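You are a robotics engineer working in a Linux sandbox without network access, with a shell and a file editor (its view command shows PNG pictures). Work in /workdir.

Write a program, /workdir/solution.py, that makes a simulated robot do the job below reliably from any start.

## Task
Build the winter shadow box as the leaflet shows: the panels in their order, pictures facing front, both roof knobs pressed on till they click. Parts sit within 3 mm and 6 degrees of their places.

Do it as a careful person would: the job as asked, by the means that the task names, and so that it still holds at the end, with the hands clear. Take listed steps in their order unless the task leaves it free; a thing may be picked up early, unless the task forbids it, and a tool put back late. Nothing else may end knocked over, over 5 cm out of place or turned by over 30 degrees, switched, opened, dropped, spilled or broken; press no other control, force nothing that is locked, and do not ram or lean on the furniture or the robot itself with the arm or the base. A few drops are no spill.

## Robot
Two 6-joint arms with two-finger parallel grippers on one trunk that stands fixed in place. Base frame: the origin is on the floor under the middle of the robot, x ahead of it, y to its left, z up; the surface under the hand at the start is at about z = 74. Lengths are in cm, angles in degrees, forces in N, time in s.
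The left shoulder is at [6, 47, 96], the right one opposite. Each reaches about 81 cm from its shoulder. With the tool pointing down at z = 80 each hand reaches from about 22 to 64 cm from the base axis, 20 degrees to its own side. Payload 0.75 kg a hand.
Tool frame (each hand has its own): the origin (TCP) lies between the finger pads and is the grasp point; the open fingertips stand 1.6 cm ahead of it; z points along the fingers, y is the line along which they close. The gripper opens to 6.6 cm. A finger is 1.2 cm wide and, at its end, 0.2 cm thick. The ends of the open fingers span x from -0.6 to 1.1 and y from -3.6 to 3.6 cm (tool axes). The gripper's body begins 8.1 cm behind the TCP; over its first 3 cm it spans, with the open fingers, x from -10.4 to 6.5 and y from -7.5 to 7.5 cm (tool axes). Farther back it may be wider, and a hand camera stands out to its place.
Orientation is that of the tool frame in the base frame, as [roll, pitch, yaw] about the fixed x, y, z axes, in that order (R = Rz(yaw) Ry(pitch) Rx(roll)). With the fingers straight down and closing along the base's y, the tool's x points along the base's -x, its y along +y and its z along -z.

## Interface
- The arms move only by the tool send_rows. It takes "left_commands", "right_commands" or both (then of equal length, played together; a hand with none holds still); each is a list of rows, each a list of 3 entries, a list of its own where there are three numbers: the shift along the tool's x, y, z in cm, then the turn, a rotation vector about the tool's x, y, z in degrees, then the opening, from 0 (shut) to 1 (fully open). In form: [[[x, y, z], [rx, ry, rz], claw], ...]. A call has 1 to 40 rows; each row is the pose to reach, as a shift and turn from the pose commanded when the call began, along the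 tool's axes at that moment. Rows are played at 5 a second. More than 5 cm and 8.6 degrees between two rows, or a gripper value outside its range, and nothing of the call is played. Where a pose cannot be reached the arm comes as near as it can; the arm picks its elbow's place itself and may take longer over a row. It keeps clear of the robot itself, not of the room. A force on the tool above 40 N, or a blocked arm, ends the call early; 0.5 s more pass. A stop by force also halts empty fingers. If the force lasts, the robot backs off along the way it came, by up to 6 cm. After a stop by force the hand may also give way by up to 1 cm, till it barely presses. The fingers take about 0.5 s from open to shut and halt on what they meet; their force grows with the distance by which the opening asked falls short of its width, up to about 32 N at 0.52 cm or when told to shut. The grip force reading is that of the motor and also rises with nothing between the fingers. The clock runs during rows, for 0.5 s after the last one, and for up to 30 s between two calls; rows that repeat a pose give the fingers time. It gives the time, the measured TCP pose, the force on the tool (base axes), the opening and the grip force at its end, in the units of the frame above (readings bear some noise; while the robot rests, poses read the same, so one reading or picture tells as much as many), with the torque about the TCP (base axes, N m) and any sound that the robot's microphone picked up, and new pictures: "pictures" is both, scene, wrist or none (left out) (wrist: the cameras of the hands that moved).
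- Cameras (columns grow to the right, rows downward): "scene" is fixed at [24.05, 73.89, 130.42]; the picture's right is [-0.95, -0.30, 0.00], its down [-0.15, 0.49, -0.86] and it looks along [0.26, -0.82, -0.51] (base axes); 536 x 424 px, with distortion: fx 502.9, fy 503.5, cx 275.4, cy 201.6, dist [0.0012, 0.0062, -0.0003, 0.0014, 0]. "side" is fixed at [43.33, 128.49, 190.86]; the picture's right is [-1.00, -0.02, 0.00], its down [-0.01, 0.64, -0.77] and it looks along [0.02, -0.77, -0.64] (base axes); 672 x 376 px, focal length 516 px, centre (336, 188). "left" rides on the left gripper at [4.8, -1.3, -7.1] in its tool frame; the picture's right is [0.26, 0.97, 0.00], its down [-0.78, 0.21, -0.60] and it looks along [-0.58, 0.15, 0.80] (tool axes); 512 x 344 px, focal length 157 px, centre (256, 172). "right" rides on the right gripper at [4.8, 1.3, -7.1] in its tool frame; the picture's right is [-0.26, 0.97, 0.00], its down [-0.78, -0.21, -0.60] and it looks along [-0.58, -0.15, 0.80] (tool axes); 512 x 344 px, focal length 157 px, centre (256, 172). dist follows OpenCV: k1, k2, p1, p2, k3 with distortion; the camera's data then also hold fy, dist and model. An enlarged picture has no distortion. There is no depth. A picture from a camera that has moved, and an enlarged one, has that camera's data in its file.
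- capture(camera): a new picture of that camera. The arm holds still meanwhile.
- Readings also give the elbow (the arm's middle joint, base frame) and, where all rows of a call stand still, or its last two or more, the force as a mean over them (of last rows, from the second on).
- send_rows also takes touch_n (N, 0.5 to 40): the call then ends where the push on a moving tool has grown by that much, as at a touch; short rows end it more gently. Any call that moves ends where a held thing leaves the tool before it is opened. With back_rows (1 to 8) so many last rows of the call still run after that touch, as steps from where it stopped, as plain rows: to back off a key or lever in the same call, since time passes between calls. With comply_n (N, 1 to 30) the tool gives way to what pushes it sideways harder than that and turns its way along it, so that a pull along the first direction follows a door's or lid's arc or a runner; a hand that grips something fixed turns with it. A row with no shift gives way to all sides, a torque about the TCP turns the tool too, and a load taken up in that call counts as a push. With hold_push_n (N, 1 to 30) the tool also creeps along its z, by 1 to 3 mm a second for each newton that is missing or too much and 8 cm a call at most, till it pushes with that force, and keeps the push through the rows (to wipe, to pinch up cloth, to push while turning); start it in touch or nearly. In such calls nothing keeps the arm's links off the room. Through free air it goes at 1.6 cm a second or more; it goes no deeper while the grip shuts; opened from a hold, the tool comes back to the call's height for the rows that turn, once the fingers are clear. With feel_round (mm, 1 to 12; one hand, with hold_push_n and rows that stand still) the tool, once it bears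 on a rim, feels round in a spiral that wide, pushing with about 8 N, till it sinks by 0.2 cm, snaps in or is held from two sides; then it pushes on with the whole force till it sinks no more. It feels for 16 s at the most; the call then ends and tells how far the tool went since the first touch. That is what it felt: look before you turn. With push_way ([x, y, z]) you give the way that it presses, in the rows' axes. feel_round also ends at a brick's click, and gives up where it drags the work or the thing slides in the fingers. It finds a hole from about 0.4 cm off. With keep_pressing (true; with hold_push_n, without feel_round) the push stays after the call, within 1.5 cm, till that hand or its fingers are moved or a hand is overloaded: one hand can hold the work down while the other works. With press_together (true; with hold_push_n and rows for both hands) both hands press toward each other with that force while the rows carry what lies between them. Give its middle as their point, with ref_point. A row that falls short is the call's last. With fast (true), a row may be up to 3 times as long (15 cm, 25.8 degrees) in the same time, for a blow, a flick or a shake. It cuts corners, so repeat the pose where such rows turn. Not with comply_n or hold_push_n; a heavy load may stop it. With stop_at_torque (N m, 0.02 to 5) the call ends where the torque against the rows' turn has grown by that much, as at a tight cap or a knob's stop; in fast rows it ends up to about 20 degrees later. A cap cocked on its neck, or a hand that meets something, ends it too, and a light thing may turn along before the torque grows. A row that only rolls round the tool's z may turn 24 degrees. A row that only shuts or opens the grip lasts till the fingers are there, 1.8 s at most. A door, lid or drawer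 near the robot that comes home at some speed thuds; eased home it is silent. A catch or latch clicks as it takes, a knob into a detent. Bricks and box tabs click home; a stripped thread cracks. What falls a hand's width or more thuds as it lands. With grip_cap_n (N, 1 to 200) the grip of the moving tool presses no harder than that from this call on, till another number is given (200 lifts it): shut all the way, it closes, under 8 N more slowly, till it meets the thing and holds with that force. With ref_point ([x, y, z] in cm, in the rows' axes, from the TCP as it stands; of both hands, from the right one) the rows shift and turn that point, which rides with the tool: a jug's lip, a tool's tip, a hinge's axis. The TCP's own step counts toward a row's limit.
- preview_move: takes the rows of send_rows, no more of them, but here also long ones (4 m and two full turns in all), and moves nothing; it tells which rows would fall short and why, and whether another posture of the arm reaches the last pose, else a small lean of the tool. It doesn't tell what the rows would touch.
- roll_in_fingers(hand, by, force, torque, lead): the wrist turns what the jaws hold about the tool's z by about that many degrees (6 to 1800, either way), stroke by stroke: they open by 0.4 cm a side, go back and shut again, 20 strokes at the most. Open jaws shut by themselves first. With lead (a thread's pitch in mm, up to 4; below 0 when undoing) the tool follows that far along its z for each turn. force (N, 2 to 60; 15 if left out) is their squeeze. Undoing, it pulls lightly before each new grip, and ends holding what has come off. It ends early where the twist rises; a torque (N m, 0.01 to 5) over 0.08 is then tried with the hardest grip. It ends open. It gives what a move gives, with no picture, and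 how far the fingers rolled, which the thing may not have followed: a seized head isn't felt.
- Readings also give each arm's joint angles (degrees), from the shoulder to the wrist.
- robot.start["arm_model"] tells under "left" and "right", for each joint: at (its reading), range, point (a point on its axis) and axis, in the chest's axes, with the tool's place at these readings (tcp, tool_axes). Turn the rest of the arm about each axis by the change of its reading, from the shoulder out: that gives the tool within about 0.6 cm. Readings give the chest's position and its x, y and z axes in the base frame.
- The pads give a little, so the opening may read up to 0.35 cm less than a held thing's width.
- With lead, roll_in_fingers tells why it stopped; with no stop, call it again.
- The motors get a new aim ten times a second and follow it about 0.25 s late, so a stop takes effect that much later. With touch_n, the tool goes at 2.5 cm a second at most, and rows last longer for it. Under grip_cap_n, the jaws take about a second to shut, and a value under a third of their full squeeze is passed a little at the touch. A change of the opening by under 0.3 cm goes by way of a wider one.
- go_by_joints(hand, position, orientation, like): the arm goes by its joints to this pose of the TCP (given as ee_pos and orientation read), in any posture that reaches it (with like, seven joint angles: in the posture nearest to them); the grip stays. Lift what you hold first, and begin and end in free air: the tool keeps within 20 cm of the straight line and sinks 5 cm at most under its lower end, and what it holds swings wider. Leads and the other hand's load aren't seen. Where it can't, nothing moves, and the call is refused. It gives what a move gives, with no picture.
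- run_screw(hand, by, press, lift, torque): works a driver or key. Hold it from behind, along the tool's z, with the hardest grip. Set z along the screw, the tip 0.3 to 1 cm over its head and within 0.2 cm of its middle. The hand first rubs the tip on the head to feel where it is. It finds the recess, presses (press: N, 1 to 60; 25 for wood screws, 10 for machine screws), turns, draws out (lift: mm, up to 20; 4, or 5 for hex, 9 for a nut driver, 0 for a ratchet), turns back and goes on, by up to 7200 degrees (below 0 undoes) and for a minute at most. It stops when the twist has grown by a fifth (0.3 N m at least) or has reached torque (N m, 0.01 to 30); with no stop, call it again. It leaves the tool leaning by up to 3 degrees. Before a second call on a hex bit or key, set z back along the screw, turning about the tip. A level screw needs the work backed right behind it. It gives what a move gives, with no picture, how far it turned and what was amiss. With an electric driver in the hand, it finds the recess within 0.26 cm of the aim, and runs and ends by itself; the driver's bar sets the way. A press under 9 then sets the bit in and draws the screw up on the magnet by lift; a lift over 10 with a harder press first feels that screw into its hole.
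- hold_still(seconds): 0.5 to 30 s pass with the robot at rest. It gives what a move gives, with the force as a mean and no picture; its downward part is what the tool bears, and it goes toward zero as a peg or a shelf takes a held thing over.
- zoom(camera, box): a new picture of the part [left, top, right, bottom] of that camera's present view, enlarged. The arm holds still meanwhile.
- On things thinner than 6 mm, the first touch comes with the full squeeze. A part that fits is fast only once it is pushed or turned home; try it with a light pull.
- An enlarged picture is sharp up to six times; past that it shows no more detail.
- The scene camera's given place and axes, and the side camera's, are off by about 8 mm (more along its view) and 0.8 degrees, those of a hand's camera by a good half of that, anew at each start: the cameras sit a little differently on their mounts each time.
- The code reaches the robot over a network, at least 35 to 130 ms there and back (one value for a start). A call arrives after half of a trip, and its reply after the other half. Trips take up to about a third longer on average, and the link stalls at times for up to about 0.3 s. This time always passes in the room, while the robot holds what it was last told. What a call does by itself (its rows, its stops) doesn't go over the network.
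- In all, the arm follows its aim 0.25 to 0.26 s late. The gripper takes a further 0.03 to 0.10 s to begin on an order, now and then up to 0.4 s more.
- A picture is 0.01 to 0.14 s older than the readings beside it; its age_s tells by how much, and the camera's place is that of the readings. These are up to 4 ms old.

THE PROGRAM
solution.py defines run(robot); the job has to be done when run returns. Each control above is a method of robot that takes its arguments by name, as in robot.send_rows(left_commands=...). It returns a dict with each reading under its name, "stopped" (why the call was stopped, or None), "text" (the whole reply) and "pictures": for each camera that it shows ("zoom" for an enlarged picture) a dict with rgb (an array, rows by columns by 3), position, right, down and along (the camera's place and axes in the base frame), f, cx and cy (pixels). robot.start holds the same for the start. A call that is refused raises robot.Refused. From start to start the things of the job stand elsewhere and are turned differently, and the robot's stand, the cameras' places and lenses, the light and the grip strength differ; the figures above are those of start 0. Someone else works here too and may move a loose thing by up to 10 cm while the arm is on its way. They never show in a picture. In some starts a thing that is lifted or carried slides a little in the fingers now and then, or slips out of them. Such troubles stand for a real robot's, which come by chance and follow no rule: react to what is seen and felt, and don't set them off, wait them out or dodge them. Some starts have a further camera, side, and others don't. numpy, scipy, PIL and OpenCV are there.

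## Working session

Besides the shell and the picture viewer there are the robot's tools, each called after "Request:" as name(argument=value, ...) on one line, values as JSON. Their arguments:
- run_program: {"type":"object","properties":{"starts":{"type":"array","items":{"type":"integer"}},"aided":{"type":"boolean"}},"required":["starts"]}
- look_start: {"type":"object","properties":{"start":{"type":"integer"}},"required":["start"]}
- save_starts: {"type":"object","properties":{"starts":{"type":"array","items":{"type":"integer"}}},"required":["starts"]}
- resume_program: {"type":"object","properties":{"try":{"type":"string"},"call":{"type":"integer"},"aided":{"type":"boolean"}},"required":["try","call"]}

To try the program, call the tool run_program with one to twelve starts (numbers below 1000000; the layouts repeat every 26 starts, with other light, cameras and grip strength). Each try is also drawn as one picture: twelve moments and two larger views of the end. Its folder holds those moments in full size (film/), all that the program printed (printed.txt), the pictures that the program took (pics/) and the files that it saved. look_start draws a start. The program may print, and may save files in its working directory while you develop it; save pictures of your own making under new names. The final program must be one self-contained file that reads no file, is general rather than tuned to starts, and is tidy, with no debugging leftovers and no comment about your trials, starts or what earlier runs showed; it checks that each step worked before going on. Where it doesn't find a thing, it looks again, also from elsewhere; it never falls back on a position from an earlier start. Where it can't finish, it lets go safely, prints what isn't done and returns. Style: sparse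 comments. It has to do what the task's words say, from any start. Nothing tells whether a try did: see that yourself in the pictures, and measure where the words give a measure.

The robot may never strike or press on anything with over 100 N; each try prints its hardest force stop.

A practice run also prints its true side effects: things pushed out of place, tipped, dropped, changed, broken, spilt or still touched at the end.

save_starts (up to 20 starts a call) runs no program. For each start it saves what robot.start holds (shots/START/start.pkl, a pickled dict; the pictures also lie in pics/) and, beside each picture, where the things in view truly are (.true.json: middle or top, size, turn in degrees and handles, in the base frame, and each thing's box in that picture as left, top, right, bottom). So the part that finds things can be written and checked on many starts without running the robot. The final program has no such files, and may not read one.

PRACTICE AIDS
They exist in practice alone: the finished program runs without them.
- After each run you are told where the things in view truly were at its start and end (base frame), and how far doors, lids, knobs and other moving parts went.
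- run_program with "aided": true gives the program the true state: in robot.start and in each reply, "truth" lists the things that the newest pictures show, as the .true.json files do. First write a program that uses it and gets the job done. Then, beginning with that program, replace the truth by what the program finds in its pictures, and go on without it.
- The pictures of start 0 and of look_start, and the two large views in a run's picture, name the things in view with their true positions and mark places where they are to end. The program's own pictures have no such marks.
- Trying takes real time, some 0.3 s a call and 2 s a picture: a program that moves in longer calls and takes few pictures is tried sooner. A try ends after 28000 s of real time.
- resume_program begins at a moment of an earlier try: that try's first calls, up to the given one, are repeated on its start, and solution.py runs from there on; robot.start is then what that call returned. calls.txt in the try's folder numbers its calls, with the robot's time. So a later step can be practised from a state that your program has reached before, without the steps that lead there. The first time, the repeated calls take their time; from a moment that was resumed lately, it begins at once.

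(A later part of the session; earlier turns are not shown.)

```bash
cd /workdir && cat src/f_job.py
```

```text
# ---------------------------------------------------------------- grips

class Grip:
    """One way to hold a thing: the tool's pose in the thing's axes as the jaws meet it, and once they are snug."""

    def __init__(self, cost, point, heading, tilt, gap, askew=0):
        self.cost, self.gap, self.askew, self.kind = cost, gap, askew, self
        self.snug = tips_at(point, rot(Z, heading + 180) @ rot(Y, tilt) @ DOWN)
        pivot = pose(point - 0.6 * rot(Z, heading)[:, 0])
        self.tool = pivot @ pose(R=rot(Z, askew)) @ inv(pivot) @ self.snug


def panel_grips():
    """By the top bar; a panel beyond that reach is taken by its corner, with the jaws askew."""
    grips = []
    for heading, side in ((0, -1), (180, 1)):
        grips += [Grip(abs(tilt - 35) / 20 + abs(x - 1.5) / 3, (side * x, 0, 9.05), heading, tilt, 3)
                  for tilt in range(20, 71, 5) for x in (0, 1.5, 3, 4.2)]
        grips += [Grip(2 + abs(tilt - 55) / 20 + (askew / 15) ** 2, (side * 5.3, 0, 8.1), heading, tilt, 3.4, askew)
                  for tilt in range(45, 71, 5) for askew in range(-48, 49, 4)]
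    return grips


def round_grips(height, gap):
    """From any side; at the end of the arm's reach the fingertips may stay a little short of the middle."""
    grips = []
    for tilt, short in [(t, 0) for t in (0, 8, -8, 16, -16, 25, -25, 35, -35, 45, -45, -52, -58)] + [(t, 0.1 * gap) for t in (45, -52, -58)]:
        for heading in range(0, 360, 10):
            point = rot(Z, heading) @ (-short * np.sign(tilt), 0, height + 0.5 * abs(math.sin(math.radians(tilt))))
            grips.append(Grip(abs(tilt) / 10 + 0.5 * (tilt < 0) + 10 * short, point, heading, tilt, gap))
            grips[-1].kind = tilt
    return grips


def roof_grips():
    return [Grip(abs(tilt - 10) / 15 + cost, (0, 0, 0.9 + 0.6 * abs(math.sin(math.radians(tilt)))), heading, tilt, gap)
            for heading, gap, cost in ((0, 4.2, 0), (180, 4.2, 0), (90, 6.6, 2.5), (270, 6.6, 2.5)) for tilt in range(-55, 56, 5)]


def tamp_grips(height, headings):
    return [Grip(abs(tilt) / 10, (0, 0, height), heading, tilt, 0) for heading in headings for tilt in range(-32, 33, 8)]


def frame_grips():
    return [Grip(abs(tilt - 15) / 30 + abs(y + 2.6) / 2, (x, y, 8), heading, tilt, 4.6)
            for x in (-6.8, 6.8) for y in (-6.2, -4.4, -2.6, -0.8, 1) for heading in (90, 270) for tilt in range(-45, 46, 15)]


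def strain(q):
    """How awkward a posture is; a stretched arm feels its own friction as a large force."""
    bend, roll, pitch = np.degrees(q[2:5])
    spare = np.degrees(np.minimum(q - LIMITS[0], LIMITS[1] - q)).min()
    return (np.maximum([(52 - bend) / 12, (35 - pitch) / 12, (abs(roll) - 60) / 30, (6 - spare) / 1.5], 0) ** 2).sum()


def backed(T, cm):
    """A tool pose drawn back and up."""
    return shifted(T, cm * unit(Z - T[:3, 2]))


def turns(point, count):
    return [pose(point, rot(Z, 360 * i / count)) for i in range(count)]


def box_round(middle, half):
    return np.add(middle, np.multiply(half, [(x, y, z) for x in (-1, 1) for y in (-1, 1) for z in (-1, 1)]))


# ---------------------------------------------------------------- taking and putting

class Hands(Finder):

    def __init__(self, robot):
        super().__init__(robot)
        self.rests = {}

    def fits(self, arm, T, gap, pts, margin, lift=5):
        """Whether the hand can come down to a pose, and leave it again."""
        shape = gripper_shape(gap, arm.side)
        return (all(arm.joints(P, spare=1) is not None for P in (T, backed(T, lift))) and self.room(shape, T, pts[:0]) > 0.5
                and all(self.room(shape, backed(T, cm), pts, False) > margin for cm in (0, lift / 3, lift)))

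    def choose(self, thing, grips, use):
        """The best arm and grip; use(arm, grip) tells the added cost of working with them, or None."""
        W, options, costs = thing.world(), [], {}
        own = apply(W, thing.shape.skin)
        for arm in self.arms:
            pts = self.obstacles(arm, [self.other(arm), thing])
            for grip in grips:
                q = arm.joints(W @ grip.tool, spare=1)
                if q is not None:
                    options.append((grip.cost + strain(q), arm, grip, pts))
        best, least = None, np.inf
        for cost, arm, grip, pts in sorted(options, key=lambda o: o[0]):
            if cost >= least:
                break
            if (arm, grip.kind) not in costs:
                costs[arm, grip.kind] = use(arm, grip)
            more, T = costs[arm, grip.kind], W @ grip.tool
            if more is not None and cost + more < least and self.fits(arm, T, grip.gap, pts, 0.5) and self.fits(arm, T, grip.gap, own, 0.2):
                best, least = (arm, grip), cost + more
        note("choose", thing.name, best and (best[0].name, round(least, 1), best[1].tool[:3, 3], best[1].tool[:3, 2], best[1].askew, np.degrees(best[0].joints(W @ best[1].tool)).round()))
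        return best

    def landing(self, arm, thing, tool, gap, parent, places):
        """Of the places, the easiest at which to set down a thing held so: (cost, place)."""
        pts, options = self.obstacles(arm, [self.other(arm), thing]), []
        for place in places:
            qs = [arm.joints(parent.world() @ shifted(place, (0, 0, up)) @ tool, spare=5) for up in (0, 5)]
            if all(q is not None for q in qs):
                options.append((max(map(strain, qs)) + 0.3 * abs(qs[0][5]), place))
        for margin, penalty in ((1.0, 0), (0.3, 2)):
            for cost, place in sorted(options, key=lambda o: o[0]):
                T = parent.world() @ place @ tool
                high = pts[pts[:, 2] > apply(T, TIPS)[2]]
                if self.fits(arm, T, gap, high, margin) and self.fits(arm, shifted(T, (0, 0, 3)), gap, high, margin):
                    return cost + penalty, place
        return None, None

    def reach(self, thing, arm, grip):
        """Bring the fingers to a grip on a thing, looking at it on the way."""
        self.aside(self.other(arm))
        arm.grip, was = grip.gap / 6.6, thing.world()
        self.travel(arm, backed(was @ grip.tool, 8 if thing is self.frame else 5.5))
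        self.sight(arm, thing)
        if not self.fits(arm, thing.world() @ grip.tool, grip.gap, self.obstacles(arm, [thing]), 0.2):
            raise Trouble("the %s cannot be gripped as planned" % thing.name)
        if apart(was, thing.world())[0] > 1.5:
            arm.glide(backed(thing.world() @ grip.tool, 5.5))
        arm.glide(backed(thing.world() @ grip.tool, 2.4), pace=1)
        self.sight(arm, thing)
        goal = thing.world() @ grip.tool
        arm.glide(backed(goal, 1), pace=0.8)
        for _ in range(4):
            arm.glide(goal, pace=0.25, ease=0.4)
            off = np.linalg.norm(apply(arm.T, TIPS) - apply(goal, TIPS))
            if off < 0.17:
                break
        note("reach", thing.name, apply(arm.T, TIPS) - apply(goal, TIPS))
        if off > 0.6:
            raise Trouble("the fingers do not get round the %s" % thing.name)

    def take(self, thing, arm, grip):
        self.reach(thing, arm, grip)
        held = inv(grip.snug) @ grip.tool @ inv(arm.T) @ thing.world()
        held[1, 3] = inv(grip.snug)[1, 3]
        arm.fingers(0)
        note("gap", arm.gap, arm.force, arm.reply[arm.name + "_gripper_force"])
        if arm.gap < 0.06:
            arm.fingers(grip.gap)
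            raise Trouble("the fingers have missed the %s" % thing.name)
        self.rests[thing] = [(thing.parent, thing.T)]
        self.belief.put(thing, held, spread(0.15, 1.5), arm)
        arm.held = thing

    def rise(self, arm, spare):
        """Lift what an arm holds straight up until it is that far above all that is round it."""
        thing, start, pts = arm.held, arm.T, self.obstacles(arm, self.arms)
        own = apply(thing.world(), thing.shape.skin)
        near = spatial.cKDTree(own[:, :2]).query(pts[:, :2])[0] < 0.7
        up = max(pts[near, 2].max(initial=0), self.ground(own).max() + 1) + spare - own[:, 2].min()
        for extra in np.arange(0, 4, 0.7):
            if arm.T[2, 3] > start[2, 3] + up - 0.4:
                return
            arm.glide(shifted(start, (0, 0, up + extra)), pace=0.4, learn=False)
            note("rise", round(up, 1), arm.T[:3, 3] - start[:3, 3], arm.force, arm.gap)
            arm.feel()
        raise Trouble("the %s does not come up" % thing.name)

    def fetch(self, thing, grips, use):
        """Have a thing in a hand, clear of where it stood; gives the arm, or None if no grip will do."""
        for arm in self.arms:
            if arm.held is thing:
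                return arm
        if thing in self.sought:
            self.find(thing)
        choice = self.choose(thing, grips, use)
        if not choice:
            return None
        arm, grip = choice
        self.take(thing, arm, grip)
        self.rise(arm, 3.8 if grip.askew else 1.6)
        if grip.askew:
            self.slide(arm, 0.5 + abs(grip.askew) / 22)
            self.look(arm, corners_of(thing), 2)
            self.slide(arm, 1.5)
            note("snug", arm.gap, twist(grip.snug @ thing.T) * np.r_[1, 1, 1, 57, 57, 57])
        return arm

    def let_go(self, arm, gap):
        arm.relax()
        arm.fingers(gap)
        arm.held = None
        self.withdraw(arm)

    def withdraw(self, arm):
        ways = [backed(arm.T, cm) for cm in (2, 4, 6)]
        arm.glide(*itertools.takewhile(lambda T: arm.joints(T, arm.q) is not None, ways), pace=1, learn=False)

    def set_down(self, arm, place):
        """Put what an arm holds on the table."""
        thing = arm.held
        self.travel(arm, self.table.T @ shifted(place, (0, 0, 4)) @ inv(thing.T))
        self.slide(arm)
        self.look(arm, corners_of(thing), 2)
        goal = self.table.T @ place @ inv(thing.T)
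        arm.glide(shifted(goal, (0, 0, 1)), pace=1)
        arm.go_on(shifted(goal, (0, 0, -0.3)))
        arm.feel()
        self.lay(thing, *thing.world()[:2, 3], yaw_of(thing.world()), 0.5, 3)
        self.let_go(arm, min(6.6, arm.gap + 2))

    def free_spot(self, arm, thing, keep_off):
        pts, size = np.concatenate([self.obstacles(None, [thing]), keep_off])[:, :2], np.ptp(thing.shape.skin[:, 0])
        spots = [np.array([x, y * arm.side]) for x in (31, 28, 34) if x + size / 2 < 39 or x == 28 for y in (24, 28, 32, 20, 36, 40, 44)]
        return turns((*max(spots, key=lambda p: min(7 + size / 2, np.linalg.norm(pts - p, axis=1).min())), 0), 24)

    def park(self, thing, grips, keep_off):
        """Move a thing to a free spot within easy reach."""
        def landing(arm, tool, gap):
            return self.landing(arm, thing, tool, gap, self.table, self.free_spot(arm, thing, keep_off))

        arm = self.fetch(thing, grips, lambda arm, grip: landing(arm, grip.snug, grip.gap)[0])
        place = arm and landing(arm, inv(thing.T), round(min(6.6, arm.gap + 2), 1))[1]
        if place is None:
            raise Trouble("the %s cannot be reached" % thing.name)
        self.set_down(arm, place)
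        self.sight(arm, thing)

    def tamp(self, thing, grips, cm):
        """Press a thing down with shut fingers, by at most cm or till it clicks; tells whether it did click."""
        choice = self.choose(thing, grips, lambda arm, grip: 0)
        if not choice:
            raise Trouble("the %s cannot be pressed down" % thing.name)
        self.reach(thing, *choice)
        arm = choice[0]
        clicked = self.press(arm, cm)
        arm.relax()
        self.withdraw(arm)
        self.belief.loosen(thing, spread((0.05, 0.02, 0.7), 1))
        return clicked

    def press(self, arm, cm):
        arm.heard = ""
        for _ in range(math.ceil(cm / 0.6)):
            stopped = arm.descend(0.6)
            note("press", arm.T[:3, 3], arm.force, arm.heard)
            if "snap" in arm.heard or "click" in arm.heard:
                return True
            if stopped:
                break
        return False

    # ------------------------------------------------------------ working at the frame

    def watch(self, arm, at, angles):
        """Bring the other hand's camera to where it sees a point of the frame."""
        watcher, at = self.other(arm), apply(self.frame.world(), at)
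        pts, shape = self.obstacles(watcher), gripper_shape(6.6, watcher.side)
        for (turn, rise), far in ((a, f) for a in angles + ((0, 35), (0, 55)) for f in (25, 29, 34)):
            way = rot(Z, -watcher.side * turn) @ rot(X, watcher.side * rise) @ (watcher.side * Y)
            T = self.viewpoint(at, at + far * way)
            q = watcher.joints(T, spare=3)
            if q is not None and q[2] > 0.7 and self.room(shape, T, pts) > 2.6:
                watcher.grip = 1.0
                note("watch", turn, rise, far)
                if apart(watcher.T, T)[0] > 2:
                    self.travel(watcher, T)
                return
        raise Trouble("no place to watch from")

    def slide(self, arm, much=1.0):
        """Allow that a held thing has slid in the fingers."""
        self.belief.loosen(arm.held, much * spread((0.35, 0.03, 0.35), (0.4, 3, 0.4)), inv(arm.held.T) @ pose(TIPS))

    def check(self, arm, thing, pts):
        """Look at a thing at the frame with the other hand's camera and with the arm's own."""
        for doubt in (0.1, 0.6, 1.8):
            self.belief.loosen(self.frame, spread((doubt, doubt, 0), (0, 0, 3 * doubt)))
            if arm.held:
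                self.slide(arm, 0.9 + doubt)
            elif doubt > 0.1:
                self.belief.loosen(thing, spread(doubt / 2, 3 * doubt))
            other, own = (self.look(a, apply(self.frame.world(), pts), 1 + doubt) for a in (self.other(arm), arm))
            if self.frame in other and (thing in other or doubt > 1 and thing in own):
                return
        if self.frame not in other:
            self.sought.append(self.frame)
        elif not arm.held:
            self.sought.append(thing)
        raise Trouble("the %s is not to be seen at the frame" % thing.name)

    def miss(self, thing, place, keys):
        return apply(inv(self.frame.world()) @ thing.world(), keys) - apply(place, keys)

    def holding(self, arm, place):
        """The tool pose that has the held thing at a place in the frame's axes."""
        return self.frame.world() @ place @ inv(arm.held.T)

    def align(self, arm, place, keys, within):
        """Hold a thing at a place, its key points within that much; tells whether it was seen from near enough to go on."""
        before = self.miss(arm.held, place, keys)
        near = (np.abs(before) < (0.8, 0.8, 1.2)).all()
        if before[:, 2].min() < -0.2:
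            arm.glide(shifted(arm.T, (0, 0, 1 - before[:, 2].min())), pace=0.5, learn=False)
        for move in range(5 if near else 1):
            arm.sneak(self.holding(arm, place))
            arm.feel()
            if (np.abs(self.miss(arm.held, place, keys)) < np.multiply(within, 1 + move / 4)).all():
                break
< truncated lines 313-328 >
...go down into its place" % arm.held.name)


# ---------------------------------------------------------------- the job

class Job(Hands):

    def __init__(self, robot):
        super().__init__(robot)
        self.clicked = set()

    def work_place(self):
        edge = apply(self.board.world(), (0, -15, 0))[0]
        return min(31.0, edge - 10.5), 0.0, -90.0

    def frame_way(self):
        """Poses along which the frame can be carried to the work place."""
        x, y, yaw = start = (*self.frame.T[:2, 3], yaw_of(self.frame.T))
        gx, gy, goal = self.work_place()
        pts, turn, ways = self.obstacles(None, [self.frame] + self.lights), wrap(goal - yaw), []
        for vias in ([], [(gx, gy, yaw)], [(gx, y, yaw)], [(gx, y, yaw), (gx, gy, yaw)]):
            corners = np.array([start] + vias + [(gx, gy, yaw + turn)])
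            way = np.concatenate([np.linspace(a, b, int(np.abs((b - a) / (2, 2, 8)).max()) + 2)[1:] for a, b in zip(corners, corners[1:])])
            way = [self.table.T @ pose((x, y, 0), rot(Z, yaw)) for x, y, yaw in way]
            rooms = [min(2.0, self.room(self.frame.shape, shifted(T, (0, 0, 1)), pts, False)) for T in way]
            ways.append((min(rooms) + np.mean(rooms) - 0.01 * len(way), way))
        note("frame way", [round(w[0], 2) for w in ways])
        return max(ways, key=lambda w: w[0])[1]

    def clear_way(self, light):
        if not light.known:
            return
        way = self.frame_way()
        swept = np.concatenate([apply(T, self.frame.shape.skin[::7]) for T in way])
        end = apply(way[-1], self.frame.shape.skin)
        gaps = [np.linalg.norm(pts[:, :2] - light.world()[:2, 3], axis=1).min() for pts in (swept, end)]
        if light.parent is not self.table or gaps[0] < 4.5 or gaps[1] < 7:
            self.park(light, round_grips(0.75, 6.2), swept)

    def carry_frame(self):
        """Take the frame as far along its way as one grip allows."""
        frame, way, reach = self.frame, self.frame_way(), {}
        pts = self.obstacles(None, [frame])

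        def use(arm, grip):
            q, worst, count = arm.joints(frame.world() @ grip.tool), 0, 0
            for T in way:
                q = arm.joints(shifted(T, (0, 0, 2.5)) @ grip.tool, q, 8)
                if q is None or strain(q) > 5 or self.room(gripper_shape(2, arm.side), shifted(T, (0, 0, 1)) @ grip.tool, pts) < 0.8:
                    break
                worst, count = max(worst, strain(q)), count + 1
            while count and not self.fits(arm, way[count - 1] @ grip.tool, grip.gap, pts, 0.5, 8):
                count -= 1
            reach[arm, grip] = count
            return worst + 20 * (1 - count / len(way)) + 4 * (count < len(way)) if count else None

        choice = self.choose(frame, frame_grips(), use)
        if not choice:
            raise Trouble("the frame cannot be reached")
        arm, way, start = choice[0], way[:reach[choice]], frame.world()
        note("carry", len(way), way[-1][:2, 3].round(), round(yaw_of(way[-1])))
        self.take(frame, *choice)
        tool, lag = inv(frame.T), arm.lag.copy()
        high = [pose((*T[:2, 3], self.table.T[2, 3] + 2.2), rot(Z, yaw_of(T))) @ tool for T in [start] + way]
        try:
            for part in [high[:1]] * 3 + [high[i:i + 4] for i in range(1, len(high), 4)]:
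                for _ in range(2):
                    if not arm.glide(*part, pace=1):
                        break
                    part = part[-1:]
                arm.feel()
                note(" carried", twist(inv(part[-1] @ frame.T) @ frame.world()) * np.r_[1, 1, 1, 57, 57, 57], arm.force, arm.gap)
        finally:
            T = frame.world()
            self.lay(frame, *T[:2, 3], yaw_of(T), 0.8, 3)
            arm.glide(frame.world() @ tool, pace=0.5, learn=False)
            arm.lag = lag
            arm.glide(frame.world() @ tool, learn=False)
            self.let_go(arm, 4.6)
        self.sight(arm, frame)
        note("frame", truly(self, frame))

    def place_frame(self):
        """Bring the frame to where both arms can work on it, with its front to the robot."""
        for _ in range(7):
            x, y, yaw = np.subtract((*self.frame.T[:2, 3], yaw_of(self.frame.T)), self.work_place())
            if -2 < x < 1 and abs(y) < 2.5 and abs(wrap(yaw)) < 6 and self.on_mat(corners_of(self.frame)).max() < -0.1:
                return
            self.carry_frame()
        raise Trouble("the frame does not get to the work place")

    def over(self, thing, grips, places, gap, up, angles):
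        """Fetch a thing and hold it above the best of its places; gives the arm and that place."""
        def use(arm, grip):
            return self.landing(arm, thing, grip.snug, min(gap, grip.gap), self.frame, places)[0]

        for parked in (False, True):
            arm = self.fetch(thing, grips, use)
            place = arm and self.landing(arm, thing, inv(thing.T), round(min(gap, arm.gap + 1.2), 1), self.frame, places)[1]
            if place is not None:
                break
            if parked:
                raise Trouble("the %s cannot be brought to its place" % thing.name)
            self.park(thing, grips, corners_of(self.frame))
        self.rests[thing].append((self.frame, place))
        self.travel(arm, self.holding(arm, shifted(place, (0, 0, up))))
        self.watch(arm, place[:3, 3] + (0, 0, 1), angles)
        return arm, place

    def leave(self, arm, place, sigma, gap, pts):
        """Let go of a thing at its place and look at it."""
        thing = arm.held
        self.let_go(arm, gap)
        self.belief.put(thing, place, sigma, self.frame)
        self.check(arm, thing, pts)
        note("placed", thing.name, twist(inv(place) @ thing.T) * np.r_[1, 1, 1, 57, 57, 57], truly(self, thing), truly(self, self.frame))

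    def sits(self, thing, point, cm, deg):
        """Whether a thing was last seen upright at a point of the frame."""
        return (thing.parent is self.frame and thing not in self.sought and (np.abs(thing.T[:3, 3] - point) < cm).all()
                and thing.T[2, 2] > math.cos(math.radians(deg)))

    def seat_light(self, light, ring):
        point, scene = (*ring, FLOOR), box_round((*ring, 3.5), (6, 5, 3))
        if not self.sits(light, point, 0.2, 4.5):
            arm, place = self.over(light, round_grips(0.75, 6.2), turns(point, 24), 4.9, 3.5, ((35, 35), (25, 35), (35, 50), (20, 50)))
            self.sink(arm, place, RING_TOP - FLOOR, np.zeros((1, 3)), 0.06, scene)
            self.leave(arm, place, spread(0.2, (3, 3, 0)), 4.9, scene)
        if not self.sits(light, point, 0.2, 4.5):
            raise Trouble("the tea light does not sit in its ring")

    def enter(self, arm, y):
        """Start a held panel in a groove. One corner enters first and leans on its wall, which brings the other inside."""
        panel, side = arm.held, -np.sign(arm.held.T[2, 0])
        feet, scene = np.array([(side * 6.4, 0, 0), (-side * 6.4, 0, 0), (0, 0, 10)]), box_round((0, y, 16.5), (7.7, 3, 8.5))

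        def corner(x, depth, tilt):
            return pose((side * x, y, WALL_TOP - depth), rot(Y, side * tilt)) @ pose((-side * 6.4, 0, 0))

        self.travel(arm, self.holding(arm, corner(6.2, -4, 5)))
        self.watch(arm, (0, y, 16), ((40, 30), (40, 42), (-40, 30), (-40, 42), (25, 35), (-25, 35), (25, 50)))
        self.belief.loosen(panel, spread(0.1, 1))
        for _ in range(8):
            self.check(arm, panel, scene)
            miss = self.miss(panel, pose((0, y, WALL_TOP)), feet)[:2]
            note("feet", miss.ravel(), apply(inv(panel.T), TIPS), truly(self, panel))
            if miss[:, 2].max() < -1.0 and np.abs(miss[:, :2]).max() < 0.5:
                return
            if self.align(arm, corner(6.2, -0.55, 5), feet, [(0.12, 0.12, 0.2)] * 2 + [(0.3, 0.3, 0.3)]):
                for places in ([corner(6.2, 0.75, 5)], [corner(6.58, 0.8, 5), corner(6.52, 1.6, 4), corner(6.4, 2.4, 1.5)]):
                    arm.go_on(*(self.holding(arm, place) for place in places), pace=0.3)
                    arm.feel()
                    note("enter", self.miss(panel, places[-1], feet).ravel(), arm.force)
                    if self.miss(panel, places[-1], feet)[0, 2] > 0.5:
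                        break
        raise Trouble("the %s does not enter its groove" % panel.name)

    def insert(self, panel, y):
        frame, pts = self.frame, self.obstacles(None, [panel])
        scene = box_round((0, y, 9), (7.7, 5, 4.5))

        def at(height):
            return pose((0, y, height))

        def lowest(arm, tool):
            """How low the hand can take the panel."""
            shape, poses = gripper_shape(1.1, arm.side), ((h, frame.world() @ at(h) @ tool) for h in np.arange(FLOOR + 0.2, 9, 0.3))
            return next((h for h, T in poses if arm.joints(T, spare=2) is not None and self.room(shape, T, pts) > 0.4), None)

        def use(arm, grip):
            qs = [arm.joints(frame.world() @ at(h) @ grip.snug, spare=7) for h in (FLOOR + 3, PEG_TOP + 2)]
            h = None if any(q is None for q in qs) else lowest(arm, grip.snug)
            return h and (h - FLOOR) / 2 + max(map(strain, qs))

        if panel.parent is not frame:
            arm = self.fetch(panel, panel_grips(), use)
            if not arm:
                raise Trouble("the %s cannot be reached" % panel.name)
            self.rests[panel].append((frame, at(FLOOR)))
            self.enter(arm, y)
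            pts = self.obstacles(None, [panel])
            h = lowest(arm, inv(panel.T))
            if h:
                arm.go_on(*(self.holding(arm, at(z)) for z in (max(h, WALL_TOP - 3.2), h)), pace=0.7)
                note("down", h, self.miss(panel, at(h), np.zeros((1, 3))).ravel(), arm.force)
            self.leave(arm, at(FLOOR), spread((0.05, 0.02, 0.9), (0.1, 0.3, 0.1)), 1.1, scene)
        if not self.sits(panel, (0, y, FLOOR), 0.3, 3):
            self.tamp(panel, tamp_grips(PANEL_TOP + 0.6, (90, 270)), panel.T[2, 3] - FLOOR + 1)
            self.check(max(self.arms, key=lambda arm: -apart(arm.T, panel.world())[0]), panel, scene)
        if not self.sits(panel, (0, y, FLOOR), 0.3, 3):
            raise Trouble("the %s is not down in its groove" % panel.name)

    def lay_roof(self):
        roof, point = self.roof, (0, PEGS[0][1], WALL_TOP)
        scene, keys = box_round(point, (8, 7, 4)), np.array([(x, 0, 0) for x, _ in PEGS])
        if not self.sits(roof, point, 0.25, 2):
            arm, place = self.over(roof, roof_grips(), turns(point, 2), 6.6, 4.5, ((35, 40), (-35, 40), (20, 50), (-20, 50)))
            arm.descend(self.sink(arm, place, PEG_TOP - WALL_TOP, keys, 0.08, scene) + 0.2)
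            self.leave(arm, place, spread((0.1, 0.1, 0.4), (2, 2, 0.5)), min(6.6, arm.gap + 2), scene)
        if not self.sits(roof, point, 0.25, 2):
            raise Trouble("the roof does not lie on the walls")

    def press_knob(self, knob, peg):
        point, scene = (*peg, WALL_TOP + ROOF_THICK), box_round((*peg, 12.5), (5, 5, 3))
        if not self.sits(knob, point, (0.4, 0.4, 1.1), 25):
            arm, place = self.over(knob, round_grips(0.6, 4.2), turns(point, 24), 3.5, 4, ((35, 25), (-35, 25), (20, 35), (-20, 35)))
            arm.heard = ""
            left = self.sink(arm, place, PEG_TOP - point[2], np.zeros((1, 3)), 0.05, scene)
            if "snap" in arm.heard and "pop" not in arm.heard or self.press(arm, left + 2):
                self.clicked.add(knob)
            arm.heard = ""
            self.leave(arm, place, spread((0.1, 0.1, 0.3), (2, 2, 0)), 3.5, scene)
            if "pop" in arm.heard:
                self.clicked.discard(knob)
        if knob not in self.clicked and self.tamp(knob, tamp_grips(KNOB_TOP + 0.6, range(0, 360, 30)), 5.5):
            self.clicked.add(knob)
            self.check(max(self.arms, key=lambda arm: -apart(arm.T, knob.world())[0]), knob, scene)
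        if knob not in self.clicked or not self.sits(knob, point, 0.4, 10):
            raise Trouble("the knob has not clicked on")

    # ------------------------------------------------------------ when a step fails

    def trace(self, arm, thing):
        """See whether a thing that has left the fingers is where it came from or where it was to go."""
        lost = thing.world()
        self.let_go(arm, 3)
        for parent, T in self.rests[thing]:
            if np.linalg.norm((parent.world() @ T - lost)[:2, 3]) < 2.5:
                self.belief.put(thing, T, spread(0.15, 2), parent)
                if self.look(arm, corners_of(thing), 2).get(thing, 0) > 0.55:
                    return
        self.lay(thing, *lost[:2, 3], yaw_of(lost), 1, 5)
        self.sought.append(thing)

    def recover(self):
        for arm in self.arms:
            if arm.held and arm.gap < 0.06:
                self.trace(arm, arm.held)
            elif arm.held:
                self.rise(arm, 2)
            elif self.room(arm.shape, arm.T, self.obstacles(arm)) < 2:
                self.withdraw(arm)
        if self.frame in self.sought:
            self.find(self.frame)

    def persist(self, step, *args):
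        for attempt in range(5):
            try:
                if attempt:
                    self.recover()
                return step(*args)
            except Trouble as trouble:
                note("TROUBLE", trouble)
                if attempt == 4:
                    raise

    def steps(self):
        yield "finding the parts", self.survey
        for light in self.lights:
            yield "room for the frame", self.clear_way, light
        yield "the frame's place", self.place_frame
        for i, (light, ring) in enumerate(zip(self.lights, RINGS)):
            yield "tea light %d" % (i + 1), self.seat_light, light, ring
        for panel, y in zip(self.panels, GROOVES):
            yield panel.name, self.insert, panel, y
        yield "roof", self.lay_roof
        for i, (knob, peg) in enumerate(zip(self.knobs, PEGS)):
            yield "knob %d" % (i + 1), self.press_knob, knob, peg

    def finish(self):
        """Put down whatever is still held and take the hands away."""
        with contextlib.suppress(Trouble, self.robot.Refused):
            self.recover()
        for arm in self.arms:
            with contextlib.suppress(Trouble, self.robot.Refused):
                if arm.held:
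                    self.park(arm.held, [], np.zeros((1, 3)))
            with contextlib.suppress(Trouble, self.robot.Refused):
                if arm.held:
                    self.let_go(arm, 6.6)
                self.aside(arm)


def run(robot):
    job = Job(robot)
    steps = list(job.steps())
    try:
        while steps:
            checkpoint(job)
            job.persist(*steps[0][1:])
            steps.pop(0)
        print("The shadow box is built.")
    except (Trouble, robot.Refused) as trouble:
        print("Stopped: %s. Not done: %s." % (trouble, ", ".join(dict.fromkeys(step[0] for step in steps))))
    finally:
        job.finish()
```

```bash
cd /workdir && sed -n 305,332p src/f_job.py; cat src/a_base.py src/b_shapes.py
```

```text
        near = (np.abs(before) < (0.8, 0.8, 1.2)).all()
        if before[:, 2].min() < -0.2:
            arm.glide(shifted(arm.T, (0, 0, 1 - before[:, 2].min())), pace=0.5, learn=False)
        for move in range(5 if near else 1):
            arm.sneak(self.holding(arm, place))
            arm.feel()
            if (np.abs(self.miss(arm.held, place, keys)) < np.multiply(within, 1 + move / 4)).all():
                break
        note("align", move, before.ravel(), '->', self.miss(arm.held, place, keys).ravel())
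        return near

    def sink(self, arm, place, meet, keys, within, pts):
        """Lower a held thing until it is in the ring or on the pegs that it meets at a height above its place."""
        for _ in range(8):
            self.check(arm, arm.held, pts)
            miss = self.miss(arm.held, place, keys)
            note("sink", miss.ravel(), truly(self, arm.held), truly(self, self.frame))
            if miss[:, 2].max() < meet - 0.28 and np.abs(miss[:, :2]).max() < 0.35:
                return miss[:, 2].max()
            if self.align(arm, shifted(place, (0, 0, meet + 0.3)), keys, (within, within, 0.15)):
                arm.descend(1.05)
                note("sunk", self.miss(arm.held, place, keys).ravel(), arm.force)
                arm.feel()
        raise Trouble("the %s does not go down into its place" % arm.held.name)


# ---------------------------------------------------------------- the job

import contextlib
import functools
import itertools
import math

import cv2
import numpy as np
from scipy import ndimage, optimize, spatial
from scipy.spatial.transform import Rotation

X, Y, Z = np.eye(3)
SIDE = {"left": 1, "right": -1}


def unit(v):
    v = np.asarray(v, float)
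    return v / (np.linalg.norm(v, axis=-1, keepdims=True) + 1e-12)


def rot(axis, deg):
    return cv2.Rodrigues(unit(axis) * math.radians(deg))[0]


def rotvec(R):
    return Rotation.from_matrix(R).as_rotvec()


def pose(p=(0, 0, 0), R=None):
    T = np.eye(4)
    T[:3, 3] = p
    if R is not None:
        T[:3, :3] = R
    return T


def inv(T):
    return pose(-T[:3, :3].T @ T[:3, 3], T[:3, :3].T)


def apply(T, pts):
    return np.asarray(pts, float) @ T[:3, :3].T + T[:3, 3]


def step(v):
    """The pose made of a shift v[:3] and a rotation vector v[3:]."""
    return pose(v[:3], cv2.Rodrigues(np.asarray(v[3:], float))[0])


def twist(T):
    return np.r_[T[:3, 3], rotvec(T[:3, :3])]


def shifted(T, d):
    return pose(T[:3, 3] + np.asarray(d, float), T[:3, :3])


def apart(A, B):
    """Distance (cm) and angle (degrees) between two poses."""
    v = twist(inv(A) @ B)
    return np.linalg.norm(v[:3]), math.degrees(np.linalg.norm(v[3:]))


def between(A, B, s):
    return A @ step(s * twist(inv(A) @ B))


def yaw_of(T):
    return math.degrees(math.atan2(T[1, 0], T[0, 0]))


def wrap(deg):
    return (deg + 180) % 360 - 180


# ---------------------------------------------------------------- shapes (cm)

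STEP, OUTLINE, GAP, LINE = range(4)

# ln(red / green), ln(blue / green), their tolerance, and the range of brightness
COLOURS = {
    "wood": (0.21, -0.38, 0.16, 25, 300), "brass": (0.25, -0.65, 0.3, 25, 300), "mat": (0.0, 0.01, 0.16, 10, 190),
    "finger": (0.05, -0.05, 0.4, 0, 105), "wax": (0.05, -0.09, 0.13, 80, 300), "flame": (0.3, -0.75, 0.22, 70, 300),
    "knob": (0.85, 0.02, 0.2, 25, 300), "sky": (-0.28, 0.45, 0.14, 10, 190), "mountain": (0.25, 0.29, 0.13, 10, 210),
    "tower": (-0.5, -0.06, 0.14, 10, 210), "cottage": (0.85, -0.02, 0.2, 10, 210), "fir": (-0.33, -0.33, 0.14, 10, 190),
    "snowman": (0.05, -0.08, 0.12, 70, 300), "arch": (0.24, -0.72, 0.13, 30, 300),
}
PAINTS, PALETTE = list(COLOURS), np.array(list(COLOURS.values()), np.float32)
PANELS = ["sky", "mountain", "tower", "cottage", "fir", "snowman", "arch"]
WOOD, PALE = PAINTS.index("wood"), np.isin(PAINTS, ("wax", "snowman"))


def likeness(rgb, paint):
    """From 0 to 1: how well colours agree with a paint, in any light."""
    r0, b0, tolerance, low, high = np.moveaxis(PALETTE[paint], -1, 0)
    log = np.log(rgb + 4)
    r, b, grey = log[..., 0] - log[..., 1], log[..., 2] - log[..., 1], rgb.mean(-1)
    vivid = np.clip((r * r0 + b * b0) / (r0 * r0 + b0 * b0), 0.65, 1.5)
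    miss = ((r - vivid * r0) ** 2 + (b - vivid * b0) ** 2) / tolerance ** 2
    return np.clip(np.minimum(grey - low, high - grey) / 30 + 1, 0, 1) / (1 + miss * miss)


class Shape:
    """A thing's edges, to be matched in pictures, and its convex solids."""

    def __init__(self, convex=False, blur=0.03):
        self.edges, self.solids, self.corners = [], [], []
        self.convex, self.blur = convex, blur

    def edge(self, a, b, n1, n2, paint, kind=STEP, out=None):
        out = np.add(n1, n2) if out is None else out
        self.edges.append(np.r_[a, b, n1, n2, out, PAINTS.index(paint), kind])

    def solid(self, lo, hi):
        self.hull([(x, y, z) for x in (lo[0], hi[0]) for y in (lo[1], hi[1]) for z in (lo[2], hi[2])])

    def hull(self, pts):
        """A solid from eight corners, ordered as those of a box."""
        pts, planes = np.array(pts, float), []
        for i, j, k in ((0, 1, 2), (4, 5, 6), (0, 1, 4), (2, 3, 6), (0, 2, 4), (1, 3, 5)):
            n = unit(np.cross(pts[j] - pts[i], pts[k] - pts[i]))
            n *= np.sign(n @ (pts[i] - pts.mean(0)))
            planes.append(np.r_[n, -(pts @ n).max()])
        self.solids.append(planes)
        self.corners.append(pts)

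    def column(self, r, height):
        for a in np.arange(4) * 45:
            self.hull(np.array([(x, y, z) for x in (-r, r) for y in (-0.4 * r, 0.4 * r) for z in (0, height)]) @ rot(Z, a))

    def box(self, lo, hi, paint, radius=0.0, foot=True, kind=STEP):
        lo, hi, E = np.minimum(lo, hi), np.maximum(lo, hi), np.eye(3)
        self.solid(lo + 0.3 * radius, hi - 0.3 * radius)
        mid, half = (lo + hi) / 2, (hi - lo) / 2 - radius
        turns = np.radians(np.linspace(0, 90, 4 if radius else 2))
        for i, j, k in ((0, 1, 2), (1, 2, 0), (2, 0, 1)):
            for u in (E[j], -E[j]):
                for v in (E[k], -E[k]):
                    if not foot and (u + v)[2] < 0:
                        continue
                    fan = [u * math.cos(t) + v * math.sin(t) for t in turns]
                    for n1, n2 in zip(fan, fan[1:]):
                        c = mid + half * (u + v) + radius * unit(n1 + n2)
                        self.edge(c - half * E[i], c + half * E[i], n1, n2, paint, OUTLINE if radius else kind)

    def lathe(self, x, y, profile, paint, n=32):
        """An upright round body from its (radius, height) profile, foot first."""
        def at(a, r, z):
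            return np.array([x + r * math.cos(a), y + r * math.sin(a), z])

        d = np.diff(profile, axis=0)
        slopes = [(0, -1)] + [tuple(unit((dz, -dr))) for dr, dz in d] + [(0, 1)]
        h = math.pi / n
        for a in np.arange(n) * 2 * h:
            for i, (r, z) in enumerate(profile):
                n1, n2 = (at(a, *s) - (x, y, 0) for s in slopes[i:i + 2])
                self.edge(at(a - h, r, z), at(a + h, r, z), n1, n2, paint, OUTLINE)
                if i + 1 < len(profile):
                    n1, n2 = (at(a + s, *slopes[i + 1]) - (x, y, 0) for s in (-h, h))
                    self.edge(at(a, r, z), at(a, *profile[i + 1]), n1, n2, paint, OUTLINE)

    def circle(self, x, y, z, r, paint, kind, inward=False, n=32):
        for a in np.arange(n) * 2 * math.pi / n:
            u, t = np.array([math.cos(a), math.sin(a), 0]), np.array([-math.sin(a), math.cos(a), 0])
            c, out = np.array([x, y, z]) + r * u, -u if inward else u
            e = t * r * math.pi / n
            self.edge(c - e, c + e, Z, Z if kind == GAP else out, paint, kind, out)

    def done(self):
        self.edges = np.array(self.edges).reshape(-1, 17)
        self.solids, self.corners = np.array(self.solids), np.array(self.corners)
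        self.skin = np.concatenate([skin(c) for c in self.corners])
        return self


def skin(corners, spacing=0.8):
    """Points all over a solid given by its eight corners."""
    counts = [int(np.linalg.norm(corners[i] - corners[0]) / spacing) + 2 for i in (4, 2, 1)]
    u = np.stack(np.meshgrid(*(np.linspace(0, 1, n) for n in counts)), -1).reshape(-1, 3)
    u = u[((u == 0) | (u == 1)).any(1)]
    w = np.stack([1 - u, u], -1)
    return np.einsum("na,nb,nc,abcd->nd", w[:, 0], w[:, 1], w[:, 2], corners.reshape(2, 2, 2, 3))


def domed(r, z0, z1, rim):
    t = np.radians(np.linspace(0, 90, 5))
    return [(r, z0)] + list(zip(r - rim + rim * np.cos(t), z1 - rim + rim * np.sin(t)))


# The frame's y runs from its front to its back; every thing's z starts at its underside.
FLOOR, WALL_TOP, RING_TOP, PEG_TOP, MAT_TOP = 1.6, 11.72, 2.1, 13.4, 0.6
GROOVES = -2.6 + 1.8 * np.arange(3, -4, -1)
RINGS, PEGS = [(-4, 6.5), (4, 6.5)], [(-7.1, -2.6), (7.1, -2.6)]
SLOTS = [(-17.2, y) for y in (-10, -3, 4, 11)] + [(17.2, y) for y in (-3, 4, 11)]
ROOF_THICK, HANDLE_TOP, KNOB_TOP, PANEL_TOP = 0.45, 2.3, 2.0, 10.0


def frame_shape():
    s, top, slit, flare = Shape(), WALL_TOP, 0.165, 0.465
    s.box((-8, -9.2, 0), (8, 9.2, FLOOR), "wood", 0.12)
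    for k in (1, -1):
        rib, wall, n = 5.9 * k, 6.5 * k, -k * X
        s.box((wall, -9, FLOOR), (7.7 * k, 3.8, top), "wood", foot=False)
        s.edges = [e for e in s.edges if not np.allclose((e[0], e[3]), wall)]
        s.solid((rib, -8.9, FLOOR), (wall, 3.7, top - 0.5))
        for y in GROOVES:
            for d in (1, -1):
                slope = unit(Z - d * Y)
                s.edge((rib, y + d * slit, FLOOR), (rib, y + d * slit, top - 0.5), n, n, "wood", GAP, -d * Y)
                s.edge((rib, y + d * flare, top), (wall, y + d * flare, top), Z, slope, "wood")
                s.edge((rib, y + d * slit, top - 0.5), (rib, y + d * flare, top), n, slope, "wood")
            s.edge((wall, y - flare, top), (wall, y + flare, top), Z, n, "wood")
        for y0, y1 in zip(GROOVES[1:], GROOVES):
            s.edge((rib, y0 + flare, top), (rib, y1 - flare, top), Z, n, "wood")
        for x, facing in ((rib, n), (7.7 * k, -n)):
            s.edge((x, -9, FLOOR), (x, 3.8, FLOOR), facing, facing, "wood", STEP, -Z)
        for y, facing in ((-9, -Y), (3.8, Y)):
            s.edge((rib, y, FLOOR), (rib, y, top - 0.5), n, facing, "wood")
    for x, y in PEGS:
        s.lathe(x, y, [(0.3, top), (0.3, PEG_TOP - 0.2), (0.18, PEG_TOP)], "wood", 16)
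        s.solid((x - 0.2, y - 0.2, top), (x + 0.2, y + 0.2, PEG_TOP - 0.1))
    for x, y in RINGS:
        s.circle(x, y, RING_TOP, 2.25, "brass", OUTLINE)
        s.circle(x, y, RING_TOP, 1.93, "brass", OUTLINE, True)
    return s.done()


def board_shape():
    s = Shape()
    s.box((-38.5, -15, -MAT_TOP), (38.5, 15, 0), "mat", kind=OUTLINE)
    s.solids, s.corners = [], []
    for x, y in SLOTS:
        for d in (1, -1):
            s.box((x - RAIL[0], y + d * RAIL[1], 0), (x + RAIL[0], y + d * RAIL[2], RAIL[3]), "wood", 0.1, foot=False)
    for x in np.arange(-37.5, 38):
        s.edge((x, -14, 0), (x, 14, 0), Z, Z, "mat", LINE, X)
    for y in range(-14, 15):
        s.edge((-37.5, y, 0), (37.5, y, 0), Z, Z, "mat", LINE, Y)
    return s.done()


RAIL = (5, 0.22, 1.02, 1.6)


def panel_shape(paint):
    s = Shape(convex=True)
    s.box((-6.4, -0.15, 0), (6.4, 0.15, PANEL_TOP), paint, kind=OUTLINE)
    return s.done()


def roof_shape():
    s = Shape()
    s.box((-8, -6.6, 0), (8, 6.6, ROOF_THICK), "wood")
    s.box((-2.8, -0.75, ROOF_THICK), (2.8, 0.75, HANDLE_TOP), "wood", 0.3, foot=False)
    for x, _ in PEGS:
        s.circle(x, 0, ROOF_THICK, 0.37, "wood", GAP, True, 16)
    return s.done()


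def light_shape():
    s = Shape(convex=True)
    s.lathe(0, 0, domed(1.85, 0, 1.7, 0.1), "wax")
    s.lathe(0, 0, [(0.3, 2.0), (0.45, 2.4), (0.45, 2.8), (0.3, 3.3), (0.1, 3.65)], "flame", 12)
    s.column(1.85, 1.7)
    s.solid((-0.35, -0.35, 1.7), (0.35, 0.35, 3.6))
    return s.done()


def knob_shape():
    s = Shape(convex=True)
    s.lathe(0, 0, domed(0.9, 0, KNOB_TOP, 0.7), "knob")
    s.column(0.9, KNOB_TOP - 0.1)
    return s.done()


@functools.lru_cache(None)
def gripper_shape(gap, side):
    s = Shape(blur=0.2)
    sections = [(1.6, -0.1, 0.9, 0, 0.25), (-2.4, -1.55, 1.9, 0.3, 1.95), (-4.6, -2.4, 3.1, 0.45, 2.55), (-8.1, -2.7, 2.6, 0.55, 2.7)]
    for k in (1, -1):
        for pair in zip(sections, sections[1:]):
            s.hull([(p[i], k * (gap / 2 + p[j]), p[0]) for i in (1, 2) for j in (3, 4) for p in pair])
        tip, heel, back = (np.array([x, k * (gap / 2 + y), 1.6]) for x, y in ((0.9, 0), (-0.07, 0), (0.9, 0.23)))
        s.edge(back, back + 2.2 * np.array([0.21, 0.434 * k, -1]), X, -X, "finger", OUTLINE, X + k * Y + Z)
        s.edge(tip, heel, X, -X, "finger", OUTLINE, 0.3 * Z - k * Y)
        s.edge(heel, heel + 4 * np.array([-0.362, 0.1 * k, -1]), X, -X, "finger", OUTLINE, -k * Y)
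    s.solid((-2.5, -7.6, -10.4), (2.5, 7.6, -8.1))
    s.solid((2.5, -1.3 * side - 1.3, -9.8), (6.8, -1.3 * side + 1.3, -7.2))
    s.solid((-11, -2.3, -15.2), (-3, 2.3, -10.7))
    s.solid((-3.7, -3.3, -23), (3.3, 3.3, -10.4))
    return s.done()
```

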